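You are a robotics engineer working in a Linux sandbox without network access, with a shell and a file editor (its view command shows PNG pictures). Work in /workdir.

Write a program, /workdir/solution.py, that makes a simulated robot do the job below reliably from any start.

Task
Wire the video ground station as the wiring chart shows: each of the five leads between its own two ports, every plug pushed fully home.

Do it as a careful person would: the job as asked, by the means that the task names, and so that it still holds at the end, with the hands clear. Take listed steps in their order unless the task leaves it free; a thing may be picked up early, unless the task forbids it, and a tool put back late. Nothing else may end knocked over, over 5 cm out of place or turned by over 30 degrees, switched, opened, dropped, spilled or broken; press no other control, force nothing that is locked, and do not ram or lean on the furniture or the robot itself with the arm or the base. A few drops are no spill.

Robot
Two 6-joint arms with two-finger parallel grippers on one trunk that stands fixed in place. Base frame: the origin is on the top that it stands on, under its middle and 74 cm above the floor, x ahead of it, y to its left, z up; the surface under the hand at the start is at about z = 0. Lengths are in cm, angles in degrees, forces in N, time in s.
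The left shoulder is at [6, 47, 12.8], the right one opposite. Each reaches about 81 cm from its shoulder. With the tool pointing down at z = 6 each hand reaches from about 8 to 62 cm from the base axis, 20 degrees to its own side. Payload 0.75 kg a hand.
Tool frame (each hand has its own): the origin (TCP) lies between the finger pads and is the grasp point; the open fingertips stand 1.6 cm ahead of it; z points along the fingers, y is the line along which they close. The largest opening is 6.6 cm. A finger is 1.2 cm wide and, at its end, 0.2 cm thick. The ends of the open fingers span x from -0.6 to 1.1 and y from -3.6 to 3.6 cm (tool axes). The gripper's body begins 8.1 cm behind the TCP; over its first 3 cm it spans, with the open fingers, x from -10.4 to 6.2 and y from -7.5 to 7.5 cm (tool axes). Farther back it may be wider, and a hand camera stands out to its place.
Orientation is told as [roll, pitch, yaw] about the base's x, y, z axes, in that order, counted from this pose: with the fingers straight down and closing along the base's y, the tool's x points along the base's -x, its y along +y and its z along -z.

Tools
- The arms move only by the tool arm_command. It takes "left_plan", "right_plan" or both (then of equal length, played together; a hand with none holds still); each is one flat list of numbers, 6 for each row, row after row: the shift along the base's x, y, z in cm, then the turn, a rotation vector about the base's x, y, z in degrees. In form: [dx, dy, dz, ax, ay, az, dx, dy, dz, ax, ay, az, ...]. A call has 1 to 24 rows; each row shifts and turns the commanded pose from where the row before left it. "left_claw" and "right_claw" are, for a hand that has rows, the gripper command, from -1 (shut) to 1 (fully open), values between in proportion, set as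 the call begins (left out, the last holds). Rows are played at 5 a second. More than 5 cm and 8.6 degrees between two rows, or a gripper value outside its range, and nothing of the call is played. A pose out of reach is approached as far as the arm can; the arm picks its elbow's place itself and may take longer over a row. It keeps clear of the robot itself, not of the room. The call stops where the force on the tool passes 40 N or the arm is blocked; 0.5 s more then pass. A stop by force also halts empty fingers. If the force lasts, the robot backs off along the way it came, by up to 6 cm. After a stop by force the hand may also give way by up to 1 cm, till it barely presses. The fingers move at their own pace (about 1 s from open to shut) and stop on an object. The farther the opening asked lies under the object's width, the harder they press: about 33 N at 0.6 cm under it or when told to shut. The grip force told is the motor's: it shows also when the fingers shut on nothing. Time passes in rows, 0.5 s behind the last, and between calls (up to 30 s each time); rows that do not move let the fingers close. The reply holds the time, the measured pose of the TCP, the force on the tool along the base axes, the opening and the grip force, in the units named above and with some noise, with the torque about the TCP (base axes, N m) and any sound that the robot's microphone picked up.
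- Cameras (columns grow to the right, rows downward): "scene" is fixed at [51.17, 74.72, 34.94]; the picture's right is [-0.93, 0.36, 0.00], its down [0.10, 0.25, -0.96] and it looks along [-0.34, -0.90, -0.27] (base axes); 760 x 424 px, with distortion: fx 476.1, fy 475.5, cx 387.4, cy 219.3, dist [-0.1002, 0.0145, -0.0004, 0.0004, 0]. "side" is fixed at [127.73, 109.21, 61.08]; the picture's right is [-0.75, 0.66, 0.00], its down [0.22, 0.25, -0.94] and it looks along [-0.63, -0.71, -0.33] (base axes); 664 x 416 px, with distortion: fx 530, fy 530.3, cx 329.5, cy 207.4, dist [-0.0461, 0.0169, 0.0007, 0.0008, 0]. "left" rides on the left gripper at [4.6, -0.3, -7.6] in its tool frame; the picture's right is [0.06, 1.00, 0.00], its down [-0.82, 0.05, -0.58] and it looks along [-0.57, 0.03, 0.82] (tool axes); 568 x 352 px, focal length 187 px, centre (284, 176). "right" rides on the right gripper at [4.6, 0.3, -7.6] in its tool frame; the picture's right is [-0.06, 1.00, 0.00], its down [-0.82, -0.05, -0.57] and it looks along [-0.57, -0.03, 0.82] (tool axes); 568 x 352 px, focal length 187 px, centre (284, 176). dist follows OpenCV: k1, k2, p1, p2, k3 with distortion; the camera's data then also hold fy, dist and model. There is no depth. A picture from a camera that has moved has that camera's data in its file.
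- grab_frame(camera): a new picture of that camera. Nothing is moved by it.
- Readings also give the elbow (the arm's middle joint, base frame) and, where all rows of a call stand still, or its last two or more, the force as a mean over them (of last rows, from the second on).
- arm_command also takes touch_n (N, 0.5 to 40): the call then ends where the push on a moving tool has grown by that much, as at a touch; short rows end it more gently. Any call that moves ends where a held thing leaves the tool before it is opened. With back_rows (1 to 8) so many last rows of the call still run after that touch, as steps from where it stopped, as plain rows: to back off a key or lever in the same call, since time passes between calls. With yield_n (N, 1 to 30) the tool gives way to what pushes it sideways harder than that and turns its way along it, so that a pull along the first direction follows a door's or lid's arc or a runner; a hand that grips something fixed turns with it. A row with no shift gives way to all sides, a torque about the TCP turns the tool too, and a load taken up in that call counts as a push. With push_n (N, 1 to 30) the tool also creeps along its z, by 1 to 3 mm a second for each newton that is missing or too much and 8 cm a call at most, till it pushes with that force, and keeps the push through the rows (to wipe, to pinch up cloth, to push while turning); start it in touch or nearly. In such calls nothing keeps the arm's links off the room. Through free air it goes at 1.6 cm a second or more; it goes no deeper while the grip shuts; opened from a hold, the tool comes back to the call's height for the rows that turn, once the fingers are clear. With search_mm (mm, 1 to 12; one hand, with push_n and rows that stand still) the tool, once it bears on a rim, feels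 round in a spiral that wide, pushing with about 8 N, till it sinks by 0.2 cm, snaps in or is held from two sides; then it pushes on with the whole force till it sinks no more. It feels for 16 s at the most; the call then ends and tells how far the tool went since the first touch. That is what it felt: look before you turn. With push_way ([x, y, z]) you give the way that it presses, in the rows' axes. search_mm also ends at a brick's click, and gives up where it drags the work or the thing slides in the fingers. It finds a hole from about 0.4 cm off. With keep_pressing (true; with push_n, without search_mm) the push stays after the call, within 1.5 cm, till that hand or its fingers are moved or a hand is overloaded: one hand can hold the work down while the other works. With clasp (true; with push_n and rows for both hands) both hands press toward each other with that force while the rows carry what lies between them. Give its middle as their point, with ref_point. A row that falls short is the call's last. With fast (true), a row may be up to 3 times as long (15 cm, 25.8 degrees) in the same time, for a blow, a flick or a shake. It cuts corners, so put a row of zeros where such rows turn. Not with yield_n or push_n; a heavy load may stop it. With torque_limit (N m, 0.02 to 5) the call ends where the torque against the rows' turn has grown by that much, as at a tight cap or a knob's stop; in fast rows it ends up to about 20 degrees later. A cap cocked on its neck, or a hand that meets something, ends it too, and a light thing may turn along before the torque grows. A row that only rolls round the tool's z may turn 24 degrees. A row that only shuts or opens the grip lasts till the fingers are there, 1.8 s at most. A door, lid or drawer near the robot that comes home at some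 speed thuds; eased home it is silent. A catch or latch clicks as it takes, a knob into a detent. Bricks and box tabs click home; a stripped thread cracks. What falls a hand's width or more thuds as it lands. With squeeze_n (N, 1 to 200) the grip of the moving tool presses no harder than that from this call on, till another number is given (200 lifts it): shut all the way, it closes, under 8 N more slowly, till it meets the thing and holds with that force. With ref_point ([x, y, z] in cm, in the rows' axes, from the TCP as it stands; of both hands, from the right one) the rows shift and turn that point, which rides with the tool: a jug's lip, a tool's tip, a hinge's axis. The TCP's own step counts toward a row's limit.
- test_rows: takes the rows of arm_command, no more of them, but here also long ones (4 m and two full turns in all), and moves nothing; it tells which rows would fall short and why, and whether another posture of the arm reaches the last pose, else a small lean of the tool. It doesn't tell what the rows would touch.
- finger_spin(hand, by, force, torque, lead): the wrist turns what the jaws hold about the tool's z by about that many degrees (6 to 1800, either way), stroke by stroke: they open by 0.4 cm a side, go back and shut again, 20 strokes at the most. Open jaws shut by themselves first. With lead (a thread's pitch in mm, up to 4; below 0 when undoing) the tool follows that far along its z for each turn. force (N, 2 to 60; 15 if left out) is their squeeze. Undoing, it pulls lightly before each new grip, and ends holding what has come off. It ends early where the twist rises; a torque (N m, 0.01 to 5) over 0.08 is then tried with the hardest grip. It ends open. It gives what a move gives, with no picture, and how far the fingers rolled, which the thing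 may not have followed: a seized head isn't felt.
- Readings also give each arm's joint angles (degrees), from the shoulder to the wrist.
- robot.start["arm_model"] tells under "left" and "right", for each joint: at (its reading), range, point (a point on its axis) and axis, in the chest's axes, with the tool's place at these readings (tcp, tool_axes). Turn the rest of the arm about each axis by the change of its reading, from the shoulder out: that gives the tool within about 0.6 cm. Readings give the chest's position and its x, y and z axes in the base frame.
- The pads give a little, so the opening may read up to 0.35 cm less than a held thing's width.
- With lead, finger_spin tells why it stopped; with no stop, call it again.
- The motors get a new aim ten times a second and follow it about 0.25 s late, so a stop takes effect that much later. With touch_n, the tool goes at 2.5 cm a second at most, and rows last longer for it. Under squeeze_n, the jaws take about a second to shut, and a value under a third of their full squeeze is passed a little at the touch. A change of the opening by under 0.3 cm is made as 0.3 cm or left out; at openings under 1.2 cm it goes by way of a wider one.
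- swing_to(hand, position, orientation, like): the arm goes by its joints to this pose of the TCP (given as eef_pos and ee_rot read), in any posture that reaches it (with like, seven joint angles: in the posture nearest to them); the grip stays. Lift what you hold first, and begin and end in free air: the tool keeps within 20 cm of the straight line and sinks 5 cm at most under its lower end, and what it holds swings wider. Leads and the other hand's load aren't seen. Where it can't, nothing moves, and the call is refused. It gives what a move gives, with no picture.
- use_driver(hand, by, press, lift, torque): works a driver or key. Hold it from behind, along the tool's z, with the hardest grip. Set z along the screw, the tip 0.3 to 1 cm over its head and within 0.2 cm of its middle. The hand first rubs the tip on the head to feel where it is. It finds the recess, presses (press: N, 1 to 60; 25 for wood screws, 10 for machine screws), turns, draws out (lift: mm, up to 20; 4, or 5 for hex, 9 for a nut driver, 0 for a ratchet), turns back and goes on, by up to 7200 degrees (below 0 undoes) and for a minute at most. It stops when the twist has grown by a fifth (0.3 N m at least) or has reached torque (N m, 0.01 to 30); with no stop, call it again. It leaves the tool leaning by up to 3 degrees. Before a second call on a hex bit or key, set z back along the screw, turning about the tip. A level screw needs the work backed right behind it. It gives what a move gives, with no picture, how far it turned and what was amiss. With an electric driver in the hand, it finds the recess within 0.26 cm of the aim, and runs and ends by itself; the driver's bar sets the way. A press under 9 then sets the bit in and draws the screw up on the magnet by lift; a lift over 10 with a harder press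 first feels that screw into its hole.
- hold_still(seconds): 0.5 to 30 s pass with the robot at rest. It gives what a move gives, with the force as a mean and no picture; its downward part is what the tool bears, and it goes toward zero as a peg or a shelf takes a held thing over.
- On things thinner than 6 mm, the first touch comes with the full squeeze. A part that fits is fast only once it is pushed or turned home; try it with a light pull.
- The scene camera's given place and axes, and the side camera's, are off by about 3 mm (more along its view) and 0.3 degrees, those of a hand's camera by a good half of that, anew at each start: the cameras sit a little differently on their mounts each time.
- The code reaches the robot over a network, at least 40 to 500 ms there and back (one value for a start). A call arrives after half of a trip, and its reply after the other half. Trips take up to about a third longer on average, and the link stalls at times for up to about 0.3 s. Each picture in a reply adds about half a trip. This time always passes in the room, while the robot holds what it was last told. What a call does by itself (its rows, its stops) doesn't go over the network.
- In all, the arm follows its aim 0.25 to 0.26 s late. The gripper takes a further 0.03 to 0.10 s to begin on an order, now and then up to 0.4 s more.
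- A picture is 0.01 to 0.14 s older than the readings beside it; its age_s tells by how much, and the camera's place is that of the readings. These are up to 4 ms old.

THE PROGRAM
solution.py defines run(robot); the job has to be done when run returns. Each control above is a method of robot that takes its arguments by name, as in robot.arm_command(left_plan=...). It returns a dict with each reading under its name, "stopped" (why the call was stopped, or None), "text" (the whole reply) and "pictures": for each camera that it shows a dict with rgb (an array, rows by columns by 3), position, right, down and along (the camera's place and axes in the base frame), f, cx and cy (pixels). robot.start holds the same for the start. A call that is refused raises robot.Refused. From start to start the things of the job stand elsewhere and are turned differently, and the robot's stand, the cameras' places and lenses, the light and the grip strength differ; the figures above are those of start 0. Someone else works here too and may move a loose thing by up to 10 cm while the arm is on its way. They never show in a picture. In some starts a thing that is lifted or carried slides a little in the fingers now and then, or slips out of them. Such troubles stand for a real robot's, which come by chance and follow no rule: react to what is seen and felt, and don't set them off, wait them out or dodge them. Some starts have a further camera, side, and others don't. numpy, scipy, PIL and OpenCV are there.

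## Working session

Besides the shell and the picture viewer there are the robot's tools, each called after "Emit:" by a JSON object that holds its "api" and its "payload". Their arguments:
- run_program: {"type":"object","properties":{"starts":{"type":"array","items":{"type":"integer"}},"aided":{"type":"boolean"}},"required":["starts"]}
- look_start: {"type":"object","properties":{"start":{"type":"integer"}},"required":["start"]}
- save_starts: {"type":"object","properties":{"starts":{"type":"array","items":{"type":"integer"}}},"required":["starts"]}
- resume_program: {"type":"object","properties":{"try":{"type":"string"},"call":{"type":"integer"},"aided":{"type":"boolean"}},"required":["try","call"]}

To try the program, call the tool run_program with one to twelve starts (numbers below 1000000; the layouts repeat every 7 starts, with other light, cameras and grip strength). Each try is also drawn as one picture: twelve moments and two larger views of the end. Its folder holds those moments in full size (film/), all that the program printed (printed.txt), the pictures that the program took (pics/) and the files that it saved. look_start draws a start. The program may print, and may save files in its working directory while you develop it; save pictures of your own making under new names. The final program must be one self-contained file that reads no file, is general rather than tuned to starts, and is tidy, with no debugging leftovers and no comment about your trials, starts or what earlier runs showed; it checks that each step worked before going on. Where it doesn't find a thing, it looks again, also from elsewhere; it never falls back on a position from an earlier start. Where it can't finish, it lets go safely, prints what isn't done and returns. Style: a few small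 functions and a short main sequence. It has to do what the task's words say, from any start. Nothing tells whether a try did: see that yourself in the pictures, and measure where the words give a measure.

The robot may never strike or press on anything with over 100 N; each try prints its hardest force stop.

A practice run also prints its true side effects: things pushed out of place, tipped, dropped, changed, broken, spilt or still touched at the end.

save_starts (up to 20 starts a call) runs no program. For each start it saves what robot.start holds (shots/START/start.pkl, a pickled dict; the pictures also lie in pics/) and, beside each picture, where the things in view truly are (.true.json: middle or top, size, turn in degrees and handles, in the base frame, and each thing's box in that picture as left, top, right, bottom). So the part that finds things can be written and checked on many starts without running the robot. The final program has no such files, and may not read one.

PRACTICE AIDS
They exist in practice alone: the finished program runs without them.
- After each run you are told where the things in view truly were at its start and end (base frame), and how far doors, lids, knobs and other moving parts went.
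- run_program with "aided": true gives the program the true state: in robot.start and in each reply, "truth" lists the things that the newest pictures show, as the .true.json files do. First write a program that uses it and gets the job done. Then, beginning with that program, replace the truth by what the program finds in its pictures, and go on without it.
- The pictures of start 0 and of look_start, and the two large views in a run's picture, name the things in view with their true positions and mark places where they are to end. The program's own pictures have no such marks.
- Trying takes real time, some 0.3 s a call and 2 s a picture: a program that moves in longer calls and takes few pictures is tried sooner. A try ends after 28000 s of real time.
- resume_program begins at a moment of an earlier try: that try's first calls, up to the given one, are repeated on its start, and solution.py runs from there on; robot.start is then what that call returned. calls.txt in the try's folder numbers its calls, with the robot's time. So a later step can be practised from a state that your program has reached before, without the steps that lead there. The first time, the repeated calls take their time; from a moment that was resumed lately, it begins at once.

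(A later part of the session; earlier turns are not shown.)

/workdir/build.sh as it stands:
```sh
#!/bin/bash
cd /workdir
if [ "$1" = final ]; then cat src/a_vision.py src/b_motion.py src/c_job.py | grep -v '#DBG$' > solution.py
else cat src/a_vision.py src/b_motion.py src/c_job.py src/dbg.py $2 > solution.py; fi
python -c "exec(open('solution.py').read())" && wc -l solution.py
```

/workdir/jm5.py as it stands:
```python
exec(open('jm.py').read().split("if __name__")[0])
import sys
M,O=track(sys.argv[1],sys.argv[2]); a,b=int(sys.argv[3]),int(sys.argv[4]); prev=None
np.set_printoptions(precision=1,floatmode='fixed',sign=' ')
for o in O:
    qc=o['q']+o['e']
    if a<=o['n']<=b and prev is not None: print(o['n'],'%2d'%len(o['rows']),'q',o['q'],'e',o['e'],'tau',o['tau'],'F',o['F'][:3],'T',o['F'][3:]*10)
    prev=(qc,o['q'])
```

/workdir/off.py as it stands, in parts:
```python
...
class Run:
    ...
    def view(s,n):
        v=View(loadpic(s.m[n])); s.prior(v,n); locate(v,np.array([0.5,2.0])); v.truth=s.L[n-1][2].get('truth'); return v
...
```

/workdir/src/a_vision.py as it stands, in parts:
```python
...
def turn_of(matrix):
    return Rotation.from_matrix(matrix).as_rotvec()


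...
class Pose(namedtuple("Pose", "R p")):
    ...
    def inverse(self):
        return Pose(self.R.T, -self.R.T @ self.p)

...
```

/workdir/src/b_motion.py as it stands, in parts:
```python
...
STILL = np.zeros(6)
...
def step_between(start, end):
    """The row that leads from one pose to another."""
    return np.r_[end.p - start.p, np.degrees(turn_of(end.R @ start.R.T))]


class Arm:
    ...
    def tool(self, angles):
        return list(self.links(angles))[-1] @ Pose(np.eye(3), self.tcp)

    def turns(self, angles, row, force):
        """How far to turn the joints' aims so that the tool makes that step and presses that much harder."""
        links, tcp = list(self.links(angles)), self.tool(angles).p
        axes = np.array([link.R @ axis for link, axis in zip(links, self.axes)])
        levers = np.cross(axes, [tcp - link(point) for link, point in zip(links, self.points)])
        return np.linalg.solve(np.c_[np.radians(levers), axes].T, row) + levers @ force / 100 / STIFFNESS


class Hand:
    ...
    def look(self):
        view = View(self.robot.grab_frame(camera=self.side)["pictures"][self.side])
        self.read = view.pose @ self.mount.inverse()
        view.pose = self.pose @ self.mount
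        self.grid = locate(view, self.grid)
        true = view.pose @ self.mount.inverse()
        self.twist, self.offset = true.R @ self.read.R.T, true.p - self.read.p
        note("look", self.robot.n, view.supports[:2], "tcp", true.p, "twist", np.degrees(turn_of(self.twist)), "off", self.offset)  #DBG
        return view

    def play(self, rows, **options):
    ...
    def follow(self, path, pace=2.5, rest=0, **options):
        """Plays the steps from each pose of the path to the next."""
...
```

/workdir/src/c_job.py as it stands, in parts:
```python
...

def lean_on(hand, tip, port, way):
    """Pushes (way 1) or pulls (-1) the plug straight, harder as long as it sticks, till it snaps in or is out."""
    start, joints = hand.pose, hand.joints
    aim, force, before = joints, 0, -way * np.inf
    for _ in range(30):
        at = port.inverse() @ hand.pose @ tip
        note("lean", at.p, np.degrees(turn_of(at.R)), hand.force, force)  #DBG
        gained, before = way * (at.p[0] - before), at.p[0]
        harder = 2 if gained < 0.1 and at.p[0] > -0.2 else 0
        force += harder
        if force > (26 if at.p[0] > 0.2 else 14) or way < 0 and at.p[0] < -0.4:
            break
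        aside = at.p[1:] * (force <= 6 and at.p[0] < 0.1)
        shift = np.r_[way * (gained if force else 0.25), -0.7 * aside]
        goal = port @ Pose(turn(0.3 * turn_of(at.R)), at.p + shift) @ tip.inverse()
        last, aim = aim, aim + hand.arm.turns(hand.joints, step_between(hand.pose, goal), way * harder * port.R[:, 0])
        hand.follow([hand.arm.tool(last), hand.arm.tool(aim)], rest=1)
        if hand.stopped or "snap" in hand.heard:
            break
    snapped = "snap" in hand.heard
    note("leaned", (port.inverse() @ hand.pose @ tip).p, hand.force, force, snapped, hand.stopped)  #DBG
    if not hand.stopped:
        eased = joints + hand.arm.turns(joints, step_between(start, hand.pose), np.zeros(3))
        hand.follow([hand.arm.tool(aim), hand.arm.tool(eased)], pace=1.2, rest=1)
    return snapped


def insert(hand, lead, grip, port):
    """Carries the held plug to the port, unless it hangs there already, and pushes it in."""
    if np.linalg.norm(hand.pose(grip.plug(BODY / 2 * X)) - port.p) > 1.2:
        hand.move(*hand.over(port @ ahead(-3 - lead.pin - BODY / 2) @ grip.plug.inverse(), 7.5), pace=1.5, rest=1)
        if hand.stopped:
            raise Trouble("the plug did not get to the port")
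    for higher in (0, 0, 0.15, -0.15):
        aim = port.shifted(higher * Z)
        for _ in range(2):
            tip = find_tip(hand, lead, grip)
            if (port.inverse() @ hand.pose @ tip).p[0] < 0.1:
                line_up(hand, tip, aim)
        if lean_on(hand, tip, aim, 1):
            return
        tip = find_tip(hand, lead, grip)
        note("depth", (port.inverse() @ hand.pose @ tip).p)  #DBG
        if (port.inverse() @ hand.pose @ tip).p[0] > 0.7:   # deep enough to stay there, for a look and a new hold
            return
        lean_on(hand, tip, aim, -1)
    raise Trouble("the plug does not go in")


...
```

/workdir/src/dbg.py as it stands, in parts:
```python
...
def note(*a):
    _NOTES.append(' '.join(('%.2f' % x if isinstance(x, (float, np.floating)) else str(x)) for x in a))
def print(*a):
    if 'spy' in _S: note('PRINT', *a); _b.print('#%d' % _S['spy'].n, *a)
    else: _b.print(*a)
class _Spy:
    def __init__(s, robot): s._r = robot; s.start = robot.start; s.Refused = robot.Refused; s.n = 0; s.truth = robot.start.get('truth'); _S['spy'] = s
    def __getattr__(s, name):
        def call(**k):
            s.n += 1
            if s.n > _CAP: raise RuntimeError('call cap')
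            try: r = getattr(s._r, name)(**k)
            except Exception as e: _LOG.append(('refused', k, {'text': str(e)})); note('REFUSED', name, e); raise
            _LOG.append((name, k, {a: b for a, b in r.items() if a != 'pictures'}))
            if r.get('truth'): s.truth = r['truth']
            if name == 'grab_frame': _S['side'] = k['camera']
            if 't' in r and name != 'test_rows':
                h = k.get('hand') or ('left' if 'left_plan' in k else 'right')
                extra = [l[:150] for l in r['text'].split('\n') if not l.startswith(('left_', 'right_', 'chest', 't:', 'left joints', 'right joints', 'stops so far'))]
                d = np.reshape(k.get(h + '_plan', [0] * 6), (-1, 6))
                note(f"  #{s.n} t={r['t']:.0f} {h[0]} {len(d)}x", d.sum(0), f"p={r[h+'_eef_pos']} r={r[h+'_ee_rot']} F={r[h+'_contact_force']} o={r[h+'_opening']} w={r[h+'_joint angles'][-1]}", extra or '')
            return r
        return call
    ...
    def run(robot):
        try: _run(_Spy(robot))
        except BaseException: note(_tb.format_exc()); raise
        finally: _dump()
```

```bash
cd /workdir && python jm5.py 008_start7 left 54 73; python jm5.py 008_start10 right 195 216
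```

```text
55  9 q [  63.8   29.0   88.9   26.7   81.0 -123.0] e [ 0.2 -1.7  0.0  0.1 -0.2  0.2] tau [ 0.9 -0.5  2.0  0.1  1.6  0.0] F [ 4.5 -7.4 -2.5] T [ 1.8  0.4 -1.3]
56  9 q [  63.7   29.0   89.1   26.7   80.9 -123.2] e [ 0.2 -1.7  0.0  0.1 -0.2  0.2] tau [ 0.9 -0.6  1.9  0.1  1.7  0.0] F [ 4.3 -7.4 -2.9] T [ 1.4  0.2 -0.9]
57  2 q [  64.0   28.7   89.5   26.8   80.7 -123.0] e [ 0.2 -1.7 -0.0  0.0 -0.2  0.3] tau [ 0.8 -0.6  2.0  0.0  1.7  0.0] F [ 4.2 -7.7 -2.8] T [ 1.4  0.1 -1.3]
58  2 q [  64.3   28.5   89.8   26.8   80.4 -122.6] e [ 0.1 -1.7  0.1  0.1 -0.3 -0.0] tau [ 0.9 -0.6  1.4  0.0  1.3 -0.0] F [ 3.3 -5.2 -2.6] T [-0.1  0.5  0.3]
59  2 q [  64.4   28.4   90.0   26.8   80.3 -122.4] e [ 0.3 -1.8  0.3  0.3 -0.4 -0.1] tau [ 1.0  0.1  2.5 -0.2  1.7 -0.0] F [ 4.5 -8.0 -1.2] T [ 1.1  0.9 -0.5]
60  2 q [  64.4   28.1   90.4   26.8   79.8 -122.4] e [ 0.9 -1.4 -0.1  0.6  0.2 -0.3] tau [ 1.4 -0.9  1.0  0.5  1.4 -0.0] F [ 4.1 -3.6 -3.5] T [-0.7 -1.5  0.4]
61  2 q [  64.4   28.1   90.4   26.8   79.8 -122.6] e [ 1.5 -1.1 -0.3  0.9  0.7 -0.3] tau [ 1.8 -1.8 -0.0  1.1  1.3 -0.0] F [ 4.5 -1.1 -5.6] T [-1.2 -3.0  0.9]
62  2 q [  64.4   28.0   90.4   26.8   79.8 -122.7] e [ 2.1 -0.9 -0.5  1.2  1.2 -0.2] tau [ 2.8 -1.8  0.6  1.4  1.8 -0.0] F [ 7.2 -2.1 -6.1] T [-1.5 -3.8  1.1]
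63  2 q [  64.4   28.1   90.0   26.8   80.7 -122.6] e [ 2.8 -0.7 -0.2  1.5  0.8 -0.4] tau [ 3.1 -2.2 -0.5  1.8  1.3 -0.1] F [ 7.0  1.5 -6.7] T [-2.0 -4.0  1.6]
64  2 q [  64.4   28.1   90.0   26.8   80.7 -122.6] e [ 3.4 -0.7 -0.1  1.8  0.9 -0.4] tau [ 4.8 -0.6  2.4  1.9  2.4  0.0] F [13.3 -4.8 -3.6] T [ 0.9 -3.2 -0.8]
65  2 q [  64.4   28.1   90.0   26.8   80.7 -122.7] e [ 4.0 -0.8  0.0  2.0  0.9 -0.3] tau [ 5.1 -2.5 -0.2  2.8  1.8 -0.0] F [11.9  2.0 -7.8] T [-1.7 -5.4  1.2]
66  2 q [  64.3   28.0   90.1   26.8   80.7 -122.6] e [ 4.7 -0.8  0.1  2.3  1.1 -0.3] tau [ 5.4 -0.7  2.4  2.2  2.4 -0.0] F [14.5 -3.9 -3.7] T [ 0.7 -3.7 -0.4]
67  2 q [  64.4   28.0   90.1   26.8   80.7 -122.6] e [ 5.3 -0.8  0.2  2.5  1.1 -0.3] tau [ 6.3 -2.0  1.1  3.1  2.5 -0.0] F [15.5 -0.4 -7.3] T [-1.8 -6.2  1.1]
68  2 q [  64.5   28.0   90.2   27.1   80.6 -122.9] e [ 5.8 -0.8  0.3  2.5  1.3  0.0] tau [ 7.3 -0.5  3.9  2.7  3.5  0.0] F [19.9 -7.3 -4.4] T [ 0.7 -3.8 -0.9]
69  2 q [  64.5   28.0   90.2   27.1   80.6 -123.0] e [ 6.1 -1.0  0.5  2.5  1.0  0.5] tau [ 8.1  0.5  4.5  2.8  3.4  0.0] F [21.9 -6.6 -1.9] T [ 0.6 -3.4 -0.9]
70  2 q [  64.5   28.0   90.2   27.1   80.6 -122.3] e [ 6.8 -1.1  0.6  2.6  1.0  0.3] tau [ 8.5 -0.4  3.7  3.1  3.4  0.1] F [22.1 -4.7 -4.1] T [-1.3 -2.7 -0.1]
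71  2 q [  64.4   28.1   89.9   27.2   80.7 -122.2] e [ 7.5 -1.3  1.1  2.6  1.0  0.1] tau [ 0.5  1.0  2.1 -0.4  0.9 -0.0] F [ 2.5 -5.4  1.7] T [ 1.0  1.0 -0.2]
73  2 q [  62.9   29.7   88.9   29.6   83.3 -125.3] e [-0.2  0.7 -0.8  0.4  0.3 -0.3] tau [-0.4 -0.1 -1.6  0.4 -1.0  0.0] F [-2.5  5.7  0.5] T [-0.8 -2.1  0.4]
196  9 q [  64.3   25.5   95.2   26.4   75.5 -131.1] e [ 0.2 -1.5  0.0  0.3 -0.4  0.1] tau [ 0.9 -0.1  2.3 -0.1  1.7  0.0] F [ 4.2  7.4 -1.9] T [-0.6 -0.3  0.6]
197  9 q [  64.5   25.7   94.9   26.2   75.7 -130.7] e [ 0.1 -1.5  0.1  0.3 -0.5 -0.1] tau [ 1.0 -0.1  2.1  0.0  1.4  0.0] F [ 4.3  6.5 -1.4] T [-1.4  0.7  1.2]
198  2 q [  64.7   25.6   95.1   26.2   75.4 -130.6] e [ 0.2 -1.6  0.3  0.5 -0.9 -0.1] tau [ 0.8 -0.3  2.2 -0.1  1.6  0.0] F [ 4.1  7.5 -2.1] T [-1.3  0.3  1.1]
199  2 q [  65.0   25.3   95.6   26.5   74.7 -130.4] e [ 0.2 -1.5  0.2  0.3 -0.5 -0.2] tau [ 1.1 -0.2  2.4  0.0  1.8  0.1] F [ 4.9  7.8 -2.3] T [-0.9  0.2  1.2]
200  2 q [  65.1   24.9   96.1   26.6   74.4 -130.3] e [ 0.4 -1.2 -0.2  0.3 -0.2 -0.3] tau [ 1.2 -1.5  1.1  0.6  1.6  0.0] F [ 4.6  5.4 -5.0] T [-1.3 -1.1  1.2]
201  2 q [  65.1   24.9   96.2   26.6   74.3 -130.3] e [ 0.7 -1.1 -0.3  0.3  0.1 -0.1] tau [ 0.9 -0.2  2.0 -0.0  1.4 -0.0] F [ 3.9  6.5 -1.8] T [-1.2  0.6  0.4]
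202  2 q [  65.3   24.9   96.2   26.5   74.5 -130.3] e [ 1.1 -0.9 -0.5  0.6  0.5 -0.3] tau [ 1.0 -1.5 -0.1  0.5  1.0 -0.0] F [ 2.6  1.2 -4.8] T [ 1.7 -1.0 -1.0]
203  2 q [  65.3   24.9   96.2   26.4   74.5 -130.3] e [ 1.2 -0.8 -0.4  0.8  0.5 -0.2] tau [ 1.7 -1.2  0.9  0.9  1.4  0.0] F [ 5.3  3.3 -4.2] T [-0.2 -2.0  0.7]
204  2 q [  65.4   24.9   96.2   26.4   74.5 -130.2] e [ 1.8 -0.7 -0.5  1.1  0.9 -0.3] tau [ 2.0 -1.7  0.4  1.0  1.5 -0.0] F [ 5.4  2.2 -5.8] T [ 1.5 -1.9 -0.9]
205  2 q [  65.4   24.9   96.2   26.4   74.7 -130.2] e [ 2.4 -0.7 -0.5  1.5  0.9 -0.5] tau [ 2.9 -3.1 -0.9  1.8  1.5 -0.1] F [ 6.8 -0.9 -9.1] T [ 2.2 -3.2 -1.9]
206  2 q [  65.4   24.9   96.2   26.4   74.7 -130.2] e [ 3.0 -0.7 -0.2  1.8  0.9 -0.5] tau [ 3.3 -2.2  0.2  1.9  1.8 -0.0] F [ 8.4  1.0 -7.3] T [ 1.3 -4.7 -0.7]
207  2 q [  65.4   24.9   96.1   26.5   74.7 -130.3] e [ 3.6 -0.7 -0.2  2.0  1.1 -0.5] tau [ 4.8 -1.2  2.3  2.0  2.6 -0.0] F [13.4  5.1 -5.5] T [-0.7 -3.4  0.0]
208  2 q [  65.4   24.9   96.1   26.5   74.7 -130.3] e [ 4.2 -0.7 -0.0  2.3  1.1 -0.5] tau [ 4.9 -2.2  1.1  2.5  2.6 -0.0] F [12.6  2.2 -8.1] T [ 1.7 -6.1 -0.8]
209  2 q [  65.4   24.9   96.2   26.6   74.7 -130.2] e [ 4.8 -0.8  0.1  2.5  1.3 -0.6] tau [ 6.4 -1.3  3.4  2.5  3.5 -0.1] F [17.8  7.3 -6.4] T [-1.1 -4.7  0.1]
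210  2 q [  65.4   24.9   96.2   26.6   74.7 -130.2] e [ 5.5 -0.8  0.2  2.7  1.4 -0.6] tau [ 6.9 -0.9  4.2  2.4  3.9 -0.1] F [19.7  9.2 -5.7] T [-1.6 -3.4  0.4]
211  2 q [  65.4   24.9   96.2   26.6   74.7 -130.1] e [ 6.1 -0.8  0.2  2.9  1.5 -0.8] tau [ 8.0 -1.2  4.2  3.1  4.3 -0.0] F [22.0  8.0 -7.0] T [ 0.0 -5.8 -0.3]
212  2 q [  65.5   24.9   96.2   26.8   74.9 -130.1] e [ 6.7 -0.8  0.3  2.9  1.4 -0.9] tau [ 7.9 -1.6  3.4  3.2  4.0 -0.1] F [21.2  6.2 -7.7] T [ 0.6 -5.5 -1.1]
213  2 q [  65.6   24.9   96.2   26.8   74.9 -130.1] e [ 6.9 -1.1  0.6  2.8  1.0 -0.8] tau [ 8.1 -1.5  3.9  3.2  4.1 -0.1] F [22.3  7.8 -7.5] T [-1.0 -4.6 -0.1]
214  2 q [  66.1   24.8   96.5   27.1   74.8 -130.3] e [ 7.1 -1.1  0.5  2.6  1.0 -0.6] tau [ 9.2  0.3  5.5  2.8  4.3 -0.1] F [25.2  9.3 -3.2] T [-0.7 -1.9 -0.4]
215  6 q [  66.1   24.5   96.9   27.1   74.4 -130.4] e [ 0.0 -1.2 -0.1  0.4 -0.2 -0.2] tau [-0.1 -2.0  0.3  0.0  1.2 -0.0] F [ 0.9  5.1 -6.1] T [-0.8  0.0  0.1]
216  2 q [  66.1   24.5   96.9   27.1   74.4 -130.4] e [ 0.0 -1.2 -0.1  0.4 -0.3 -0.2] tau [ 0.4 -0.6  0.9  0.1  1.1  0.0] F [ 1.6  3.9 -2.9] T [ 0.9 -1.5 -0.3]
```

```bash
cd /workdir && cp src/b_motion.py old/b_motion_008.py && cp src/c_job.py old/c_job_008.py && python - <<'E'
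import re
p='src/b_motion.py'; s=open(p).read()
s=s.replace("        self.read = view.pose @ self.mount.inverse()\n        view.pose = self.pose @ self.mount\n","        view.pose = self.pose @ self.mount\n")
open(p,'w').write(s)
p='src/c_job.py'; s=open(p).read()
a=s.index("def lean_on("); b=s.index("def insert(")
s=s[:a]+'''def lean_on(hand, tip, port, way):
    """Pushes (way 1) or pulls (-1) the plug straight, harder as long as it sticks, till it snaps in or is out."""
    start, joints = hand.pose, hand.joints
    aim, force, before = joints, np.zeros(3), -way * np.inf
    for count in range(30):
        at = (port.inverse() @ hand.pose @ tip).p
        note("lean", at, np.degrees(turn_of((port.inverse() @ hand.pose @ tip).R)), hand.force, force)  #DBG
        gained, before = way * (at[0] - before), at[0]
        aside = at[1:] - at[1:].clip(-0.04, 0.04)
        harder = 2 * (count > 2 and gained < 0.1 and (np.abs(aside).max() < 0.1 or count % 3 == 0))
        change = np.r_[way * harder, (force[1:] - 10 * aside).clip(-6, 6) - force[1:]]
        force += change
        if abs(force[0]) > (26 if at[0] > 0.12 else 12) or way < 0 and at[0] < -0.4:
            break
        step = way * (gained if force[0] else 0.25) * port.R[:, 0]
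        last, aim = aim, aim + hand.arm.turns(hand.joints, np.r_[step, 0, 0, 0], port.R @ change)
        hand.follow([hand.arm.tool(last), hand.arm.tool(aim)], rest=1)
        if hand.stopped or "snap" in hand.heard:
            break
    snapped = "snap" in hand.heard
    note("leaned", (port.inverse() @ hand.pose @ tip).p, hand.force, force[0], snapped, hand.stopped)  #DBG
    if hand.stopped and way > 0:  #DBG
        hand.play([STILL] * 15, push_n=28, push_way=[float(n) for n in port.R[:, 0]])  #DBG
        snapped = "snap" in hand.heard  #DBG
        note("PRINT builtin", (port.inverse() @ hand.pose @ tip).p, hand.force, snapped, hand.stopped)  #DBG
        hand.play([STILL] * 2); note("PRINT after", (port.inverse() @ hand.pose @ tip).p, hand.force)  #DBG
        return snapped  #DBG
    if not hand.stopped:
        eased = joints + hand.arm.turns(joints, step_between(start, hand.pose), np.zeros(3))
        hand.follow([hand.arm.tool(aim), hand.arm.tool(eased)], pace=1.2, rest=1)
    return snapped


'''+s[b:]
open(p,'w').write(s)
p='src/dbg.py'; s=open(p).read()
s=s.replace("raise RuntimeError('call cap')","raise _Cap()").replace("class _Spy:","class _Cap(BaseException): pass\nclass _Spy:")
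s=s.replace("        except BaseException: note(","        except _Cap: print('call cap')\n        except BaseException: note(").replace("{}, 900","{}, 330")
open(p,'w').write(s)
E
./build.sh
```

```text
919 solution.py
```

Emit:
{"api": "run_program", "payload": {"starts": [7,8,10,12], "aided": true}}

```text
start 7: the program ran to its end; ended at 457 s after 330 calls; force stops 0; side effects: station red lead b is still touched; picture: runs/009_start7/film.png
truly, at the start (base frame, cm): blue lead middle [30.3, -34.7, 0.3]; blue plug middle [19.2, -34.2, 0.6], turned 71.0 degrees; blue plug middle [21.2, -28.3, 0.6], turned 71.0 degrees; red lead middle [41.6, -6.5, -0.1]; red plug middle [30.6, -8.9, 0.7], turned 85.0 degrees; red plug middle [31.5, -0.6, 1.0], turned 74.0 degrees; white lead middle [33.2, -4.2, 0.2]; white plug middle [22.2, -4.8, 0.5], turned 78.0 degrees; white plug middle [23.4, 1.2, 0.5], turned 75.0 degrees; yellow lead middle [31.0, 12.8, 0.3]; yellow plug middle [20.1, 9.4, 0.6], turned 92.0 degrees; yellow plug middle [20.0, 15.6, 0.6], turned 92.0 degrees; green lead middle [38.6, 25.2, 0.2]; green plug middle [29.5, 18.8, 0.6], turned 109.0 degrees; green plug middle [27.5, 24.7, 0.6], turned 109.0 degrees
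truly, at the end (base frame, cm): blue lead middle [30.3, -34.7, 0.3]; blue plug middle [19.2, -34.2, 0.6], turned 71.0 degrees; blue plug middle [21.2, -28.3, 0.6], turned 71.0 degrees; red lead middle [24.1, -9.1, 2.0]; red plug middle [13.9, -18.9, 3.6], turned 89.0 degrees; red plug middle [14.8, 1.2, 3.7], turned 90.0 degrees; white lead middle [24.3, -1.2, 1.8]; white plug middle [14.0, -7.7, 3.6], turned 91.0 degrees; white plug middle [14.0, 5.4, 3.6], turned 90.0 degrees; yellow lead middle [31.0, 12.8, 0.3]; yellow plug middle [20.1, 9.4, 0.6], turned 92.0 degrees; yellow plug middle [20.0, 15.6, 0.6], turned 92.0 degrees; green lead middle [38.6, 25.2, 0.2]; green plug middle [29.5, 18.8, 0.6], turned 109.0 degrees; green plug middle [27.5, 24.7, 0.6], turned 109.0 degrees; wiring chart middle [-20.2, 0.8, 13.3], turned 84.0 degrees
#276 red lead, hub 12 V: the fingers did not close on the plug alone
#332 call cap

start 8: the program ran to its end; ended at 399 s after 330 calls; force stops 0; side effects: station blue lead b is still touched; station blue lead is still touched; picture: runs/009_start8/film.png
truly, at the start (base frame, cm): blue lead middle [32.2, -22.7, 0.4]; blue plug middle [22.5, -29.2, 0.6], turned 109.0 degrees; blue plug middle [21.7, -22.9, 0.6], turned 111.0 degrees; red lead middle [29.5, -14.7, 0.3]; red plug middle [19.9, -18.1, 0.7], turned 90.0 degrees; red plug middle [17.7, -12.7, 0.6], turned 94.0 degrees; white lead middle [30.7, -2.3, 0.2]; white plug middle [20.8, -7.3, 0.5], turned 100.0 degrees; white plug middle [19.7, -1.2, 0.5], turned 100.0 degrees; yellow lead middle [30.4, 13.5, 0.3]; yellow plug middle [20.5, 8.5, 0.6], turned 106.0 degrees; yellow plug middle [18.8, 14.4, 0.6], turned 106.0 degrees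; green lead middle [36.6, 22.4, 0.2]; green plug middle [26.6, 17.4, 0.6], turned 100.0 degrees; green plug middle [25.5, 23.5, 0.6], turned 100.0 degrees
truly, at the end (base frame, cm): blue lead middle [19.1, -14.6, 2.7]; blue plug middle [21.3, -27.9, 0.6], turned 178.0 degrees; blue plug middle [14.8, -12.1, 3.6], turned 89.0 degrees; red lead middle [19.3, -8.0, 2.6]; red plug middle [14.0, -18.8, 3.6], turned 93.0 degrees; red plug middle [13.9, 1.2, 3.6], turned 90.0 degrees; white lead middle [24.3, -1.3, 1.7]; white plug middle [14.0, -7.7, 3.6], turned 89.0 degrees; white plug middle [14.0, 5.4, 3.6], turned 90.0 degrees; yellow lead middle [30.4, 13.5, 0.3]; yellow plug middle [20.5, 8.5, 0.6], turned 106.0 degrees; yellow plug middle [18.8, 14.4, 0.6], turned 106.0 degrees; green lead middle [36.6, 22.4, 0.2]; green plug middle [26.6, 17.4, 0.6], turned 100.0 degrees; green plug middle [25.5, 23.5, 0.6], turned 100.0 degrees; wiring chart middle [-19.6, 7.2, 13.3], turned 87.0 degrees
#332 call cap

start 10: the program ran to its end; ended at 490 s after 330 calls; force stops 0; side effects: none; picture: runs/009_start10/film.png
truly, at the start (base frame, cm): blue lead middle [27.0, -32.2, 0.3]; blue plug middle [16.2, -34.5, 0.6], turned 86.0 degrees; blue plug middle [16.6, -28.3, 0.6], turned 86.0 degrees; red lead middle [28.6, -11.8, 0.3]; red plug middle [19.6, -17.4, 0.6], turned 114.0 degrees; red plug middle [17.1, -11.8, 0.6], turned 114.0 degrees; white lead middle [33.9, -3.2, 0.2]; white plug middle [23.4, -7.1, 0.5], turned 94.0 degrees; white plug middle [23.0, -0.9, 0.5], turned 94.0 degrees; yellow lead middle [31.4, 8.1, 0.3]; yellow plug middle [20.1, 7.8, 0.6], turned 76.0 degrees; yellow plug middle [21.6, 13.8, 0.6],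 turned 76.0 degrees; green lead middle [31.3, 25.9, 0.3]; green plug middle [22.8, 18.6, 0.6], turned 114.0 degrees; green plug middle [20.2, 24.3, 0.6], turned 114.0 degrees
truly, at the end (base frame, cm): blue lead middle [24.4, -20.7, 1.1]; blue plug middle [16.1, -33.6, 0.6], turned 131.0 degrees; blue plug middle [14.0, -12.1, 3.6], turned 90.0 degrees; red lead middle [23.6, -9.6, 2.0]; red plug middle [14.0, -18.9, 3.6], turned 89.0 degrees; red plug middle [13.9, 1.2, 3.6], turned 90.0 degrees; white lead middle [24.3, -1.3, 1.8]; white plug middle [14.0, -7.8, 3.6], turned 88.0 degrees; white plug middle [14.0, 5.4, 3.6], turned 89.0 degrees; yellow lead middle [31.4, 8.1, 0.3]; yellow plug middle [20.1, 7.8, 0.6], turned 76.0 degrees; yellow plug middle [21.6, 13.8, 0.6], turned 76.0 degrees; green lead middle [31.3, 25.9, 0.3]; green plug middle [22.8, 18.6, 0.6], turned 114.0 degrees; green plug middle [20.2, 24.3, 0.6], turned 114.0 degrees
#300 blue lead, monitor VIDEO: the plug lies out of reach
#306 blue lead, monitor VIDEO: the plug lies out of reach
#312 blue lead, monitor VIDEO: the plug lies out of reach
#318 blue lead, monitor VIDEO: the plug lies out of reach
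#324 blue lead, monitor VIDEO: the plug lies out of reach
#330 blue lead, monitor VIDEO: the plug lies out of reach
#331 call cap

start 12: the program ran to its end; ended at 392 s after 330 calls; force stops 0; side effects: station blue lead b is still touched; picture: runs/009_start12/film.png
truly, at the start (base frame, cm): blue lead middle [36.5, -25.1, 0.2]; blue plug middle [25.8, -28.2, 0.6], turned 90.0 degrees; blue plug middle [25.8, -22.0, 0.6], turned 90.0 degrees; red lead middle [34.7, -11.9, 0.4]; red plug middle [25.0, -17.6, 0.6], turned 108.0 degrees; red plug middle [23.7, -12.0, 0.7], turned 104.0 degrees; white lead middle [27.9, -4.7, 0.2]; white plug middle [17.0, -2.8, 0.5], turned 63.0 degrees; white plug middle [19.6, 2.9, 0.5], turned 63.0 degrees; yellow lead middle [34.3, 13.8, 0.3]; yellow plug middle [23.8, 9.4, 0.6], turned 96.0 degrees; yellow plug middle [23.1, 15.6, 0.6], turned 96.0 degrees; green lead middle [29.4, 29.6, 0.3]; green plug middle [19.0, 25.6, 0.6], turned 94.0 degrees; green plug middle [18.5, 31.8, 0.6], turned 94.0 degrees
truly, at the end (base frame, cm): blue lead middle [28.1, -15.1, 1.3]; blue plug middle [25.1, -27.9, 0.6], turned 141.0 degrees; blue plug middle [14.0, -12.1, 3.6], turned 90.0 degrees; red lead middle [21.1, -9.5, 2.2]; red plug middle [14.0, -18.9, 3.7], turned 90.0 degrees; red plug middle [13.9, 1.2, 3.6], turned 90.0 degrees; white lead middle [24.3, -1.5, 1.7]; white plug middle [14.0, -7.8, 3.6], turned 87.0 degrees; white plug middle [14.0, 5.4, 3.6], turned 90.0 degrees; yellow lead middle [34.3, 13.8, 0.3]; yellow plug middle [23.8, 9.4, 0.6], turned 96.0 degrees; yellow plug middle [23.1, 15.6, 0.6], turned 96.0 degrees; green lead middle [29.4, 29.6, 0.3]; green plug middle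 [19.0, 25.6, 0.6], turned 94.0 degrees; green plug middle [18.5, 31.8, 0.6], turned 94.0 degrees; wiring chart middle [-20.7, 0.8, 13.3], turned 104.0 degrees
#331 call cap
```

```bash
cd /workdir; python leans.py 009_start7 009_start8 009_start10 009_start12 2>&1 | cut -c1-200
```

```text
== 009_start7
white hub 5           l #54 s5 n=16 in[-0.09 -0.03] end[0.52 0.03 0.05] F[ 2 -3  2]  22.00 False sto  d=[-0.07 -0.02  0.03] yaw 180.0 pitch 0
      PRINT builtin [ 0.72  0.07 -0.08] [ 1.3 -4.3  0.2] False stopped in row 15 (left hand): the arm was blocked; the commanded pose is
      PRINT after [ 0.72  0.07 -0.08] [ 0.5 -3.4 -0.2]
white hub 5           l #87 s5 n=18 in[0.06 0.00] end[ 0.90 -0.13  0.01] F[22  6 -1]  18.00 True None  d=[-0.06 -0.08  0.04] yaw 180.0 pitch 0
white recorder 5      r #142 s6 n=16 in[-0.00 -0.01] end[0.56 0.02 0.04] F[ 0  0 -2]  22.00 False sto  d=[-0.07  0.01  0.1 ] yaw 180.0 pitch 2
      PRINT builtin [ 0.47 -0.01 -0.14] [-1.6 -2.5 -2.1] False stopped in row 15 (right hand): the arm was blocked; the commanded pose i
      PRINT after [ 0.47 -0.01 -0.14] [-0.5 -1.5 -1.5]
white recorder 5      r #172 s6 n=14 in[0.01 0.01] end[ 1.00 -0.03  0.15] F[20 12 -7]  18.00 True None  d=[-0.09 -0.08  0.07] yaw 180.0 pitch 1
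red monitor 12        r #224 s6 n=14 in[0.11 0.02] end[1.16 0.00 0.07] F[18 10 -6]  14.00 True None  d=[-0.1  -0.08  0.02] yaw 180.0 pitch 1
      PRINT red lead, hub 12 V: the fingers did not close on the plug alone
      PRINT call cap
== 009_start8
white hub 5           l #59 s5 n=16 in[-0.03  0.03] end[ 0.50 -0.01  0.05] F[ 0 -2 -2]  22.00 False sto  d=[-0.06 -0.09  0.02] yaw 180.0 pitch 0
      PRINT builtin [ 0.73  0.09 -0.05] [-1.8 -1.3 -3. ] False stopped in row 15 (left hand): the arm was blocked; the commanded pose is
      PRINT after [ 0.72  0.08 -0.05] [-0.5 -0.1 -2.2]
white hub 5           l #95 s7 n=15 in[ 0.00 -0.07] end[ 0.97 -0.12  0.09] F[25 -4 -1]  22.00 True None  d=[-0.05 -0.03 -0.02] yaw 180.0 pitch 0
white recorder 5      r #143 s4 n=16 in[-0.03  0.02] end[0.92 0.05 0.09] F[-5 -6  0]  24.00 True stop  d=[-0.07 -0.03 -0.03] yaw 180.0 pitch 0
      PRINT builtin [ 0.87 -0.1  -0.01] [-2.6 -2.4 -1.1] False stopped in row 15 (right hand): the arm was blocked; the commanded pose i
      PRINT after [ 0.87 -0.09 -0.01] [-2.8 -4.4 -0.8]
red hub 12            r #193 s4 n=14 in[0.00 0.06] end[ 0.93 -0.02  0.00] F[19 10 -5]  16.00 True None  d=[ 0.05 -0.06  0.06] yaw 180.0 pitch 1
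red monitor 12        r #240 s3 n=15 in[0.01 0.03] end[ 0.98 -0.02  0.02] F[22  9 -6]  18.00 True None  d=[-0.02  0.02 -0.04] yaw 179.0 pitch 2
blue recorder OUT     r #300 s11 n=11 in[0.09 0.06] end[0.09 0.05 0.10] F[15  5 -5]  14.00 False Non [0.06 0.16 0.12] d=[-0.06 -0.04  0.14] yaw 179.0 pitch 15
      PRINT call cap
== 009_start10
white hub 5           l #53 s4 n=16 in[0.00 0.06] end[0.56 0.00 0.15] F[-4  4 -3]  22.00 False sto  d=[-0.    0.    0.04] yaw 180.0 pitch 0
      PRINT builtin [0.64 0.06 0.14] [-3.2  3.9 -1.7] False stopped in row 14 (left hand): the arm was blocked; the commanded pose is no
      PRINT after [0.64 0.05 0.14] [-1.9  4.7 -1.7]
white hub 5           l #89 s6 n=14 in[ 0.07 -0.00] end[1.03 0.11 0.05] F[ 21 -15  -7]  18.00 True None  d=[-0.1  -0.01 -0.02] yaw 180.0 pitch 2
white recorder 5      r #141 s10 n=15 in[0.07 0.02] end[0.98 0.09 0.12] F[-1  0 -2]  24.00 True stop  d=[-0.   -0.02 -0.01] yaw 180.0 pitch 0
      PRINT builtin [ 0.96 -0.04 -0.  ] [-1.5 -0.5 -1.7] False stopped in row 14 (right hand): the arm was blocked; the commanded pose i
      PRINT after [ 0.96 -0.04 -0.  ] [-0.6 -1.  -0.9]
red hub 12            r #187 s4 n=13 in[0.02 0.01] end[ 0.92 -0.00 -0.01] F[20 11 -5]  16.00 True None  d=[-0.02 -0.06  0.05] yaw 180.0 pitch 1
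red monitor 12        r #233 s5 n=15 in[0.03 0.04] end[0.93 0.06 0.09] F[24  9 -7]  20.00 True None  d=[0.01 0.01 0.03] yaw 180.0 pitch 2
blue recorder OUT     r #278 s4 n=13 in[0.05 0.01] end[0.88 0.03 0.03] F[22  8 -6]  18.00 True None  d=[-0.02 -0.05 -0.06] yaw 180.0 pitch 0
      PRINT blue lead, monitor VIDEO: the plug lies out of reach
      PRINT blue lead, monitor VIDEO: the plug lies out of reach
      PRINT blue lead, monitor VIDEO: the plug lies out of reach
      PRINT blue lead, monitor VIDEO: the plug lies out of reach
      PRINT blue lead, monitor VIDEO: the plug lies out of reach
      PRINT blue lead, monitor VIDEO: the plug lies out of reach
      PRINT call cap
== 009_start12
white recorder 5      r #51 s5 n=19 in[0.02 0.01] end[ 0.46 -0.03  0.02] F[1 6 1]  22.00 False sto  d=[ 0.01 -0.08  0.04] yaw 181.0 pitch 0
      PRINT builtin [ 0.69 -0.06 -0.16] [2.1 5.4 0.4] False stopped in row 15 (right hand): the arm was blocked; the commanded pose is n
      PRINT after [ 0.69 -0.06 -0.16] [2.2 4.9 0.7]
white recorder 5      r #103 s8 n=16 in[0.15 0.07] end[ 0.98 -0.05  0.10] F[ 0  5 -1]  22.00 True stop  d=[-0.08 -0.06  0.19] yaw 181.0 pitch 0
      PRINT builtin [ 1.04 -0.09 -0.13] [1.3 6.6 0.6] False stopped in row 15 (right hand): the arm was blocked; the commanded pose is n
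      PRINT after [ 1.04 -0.09 -0.13] [ 2.   6.  -0.3]
white hub 5           l #153 s4 n=14 in[-0.03 -0.05] end[ 1.00 -0.03  0.15] F[20 -8 -2]  18.00 True None  d=[-0.07 -0.02  0.3 ] yaw 180.0 pitch 0
red hub 12            r #208 s7 n=14 in[-0.05 -0.00] end[0.93 0.15 0.04] F[17  0 -4]  16.00 True None  d=[ 0.01 -0.04  0.03] yaw 180.0 pitch 1
red monitor 12        r #259 s5 n=16 in[-0.01  0.09] end[1.09 0.08 0.07] F[22  3 -6]  20.00 True None  d=[ 0.01 -0.04  0.01] yaw 181.0 pitch 0
blue recorder OUT     r #314 s6 n=15 in[0.06 0.02] end[0.91 0.17 0.02] F[18 -2 -4]  16.00 True None  d=[-0.06 -0.   -0.05] yaw 180.0 pitch 0
      PRINT call cap
```

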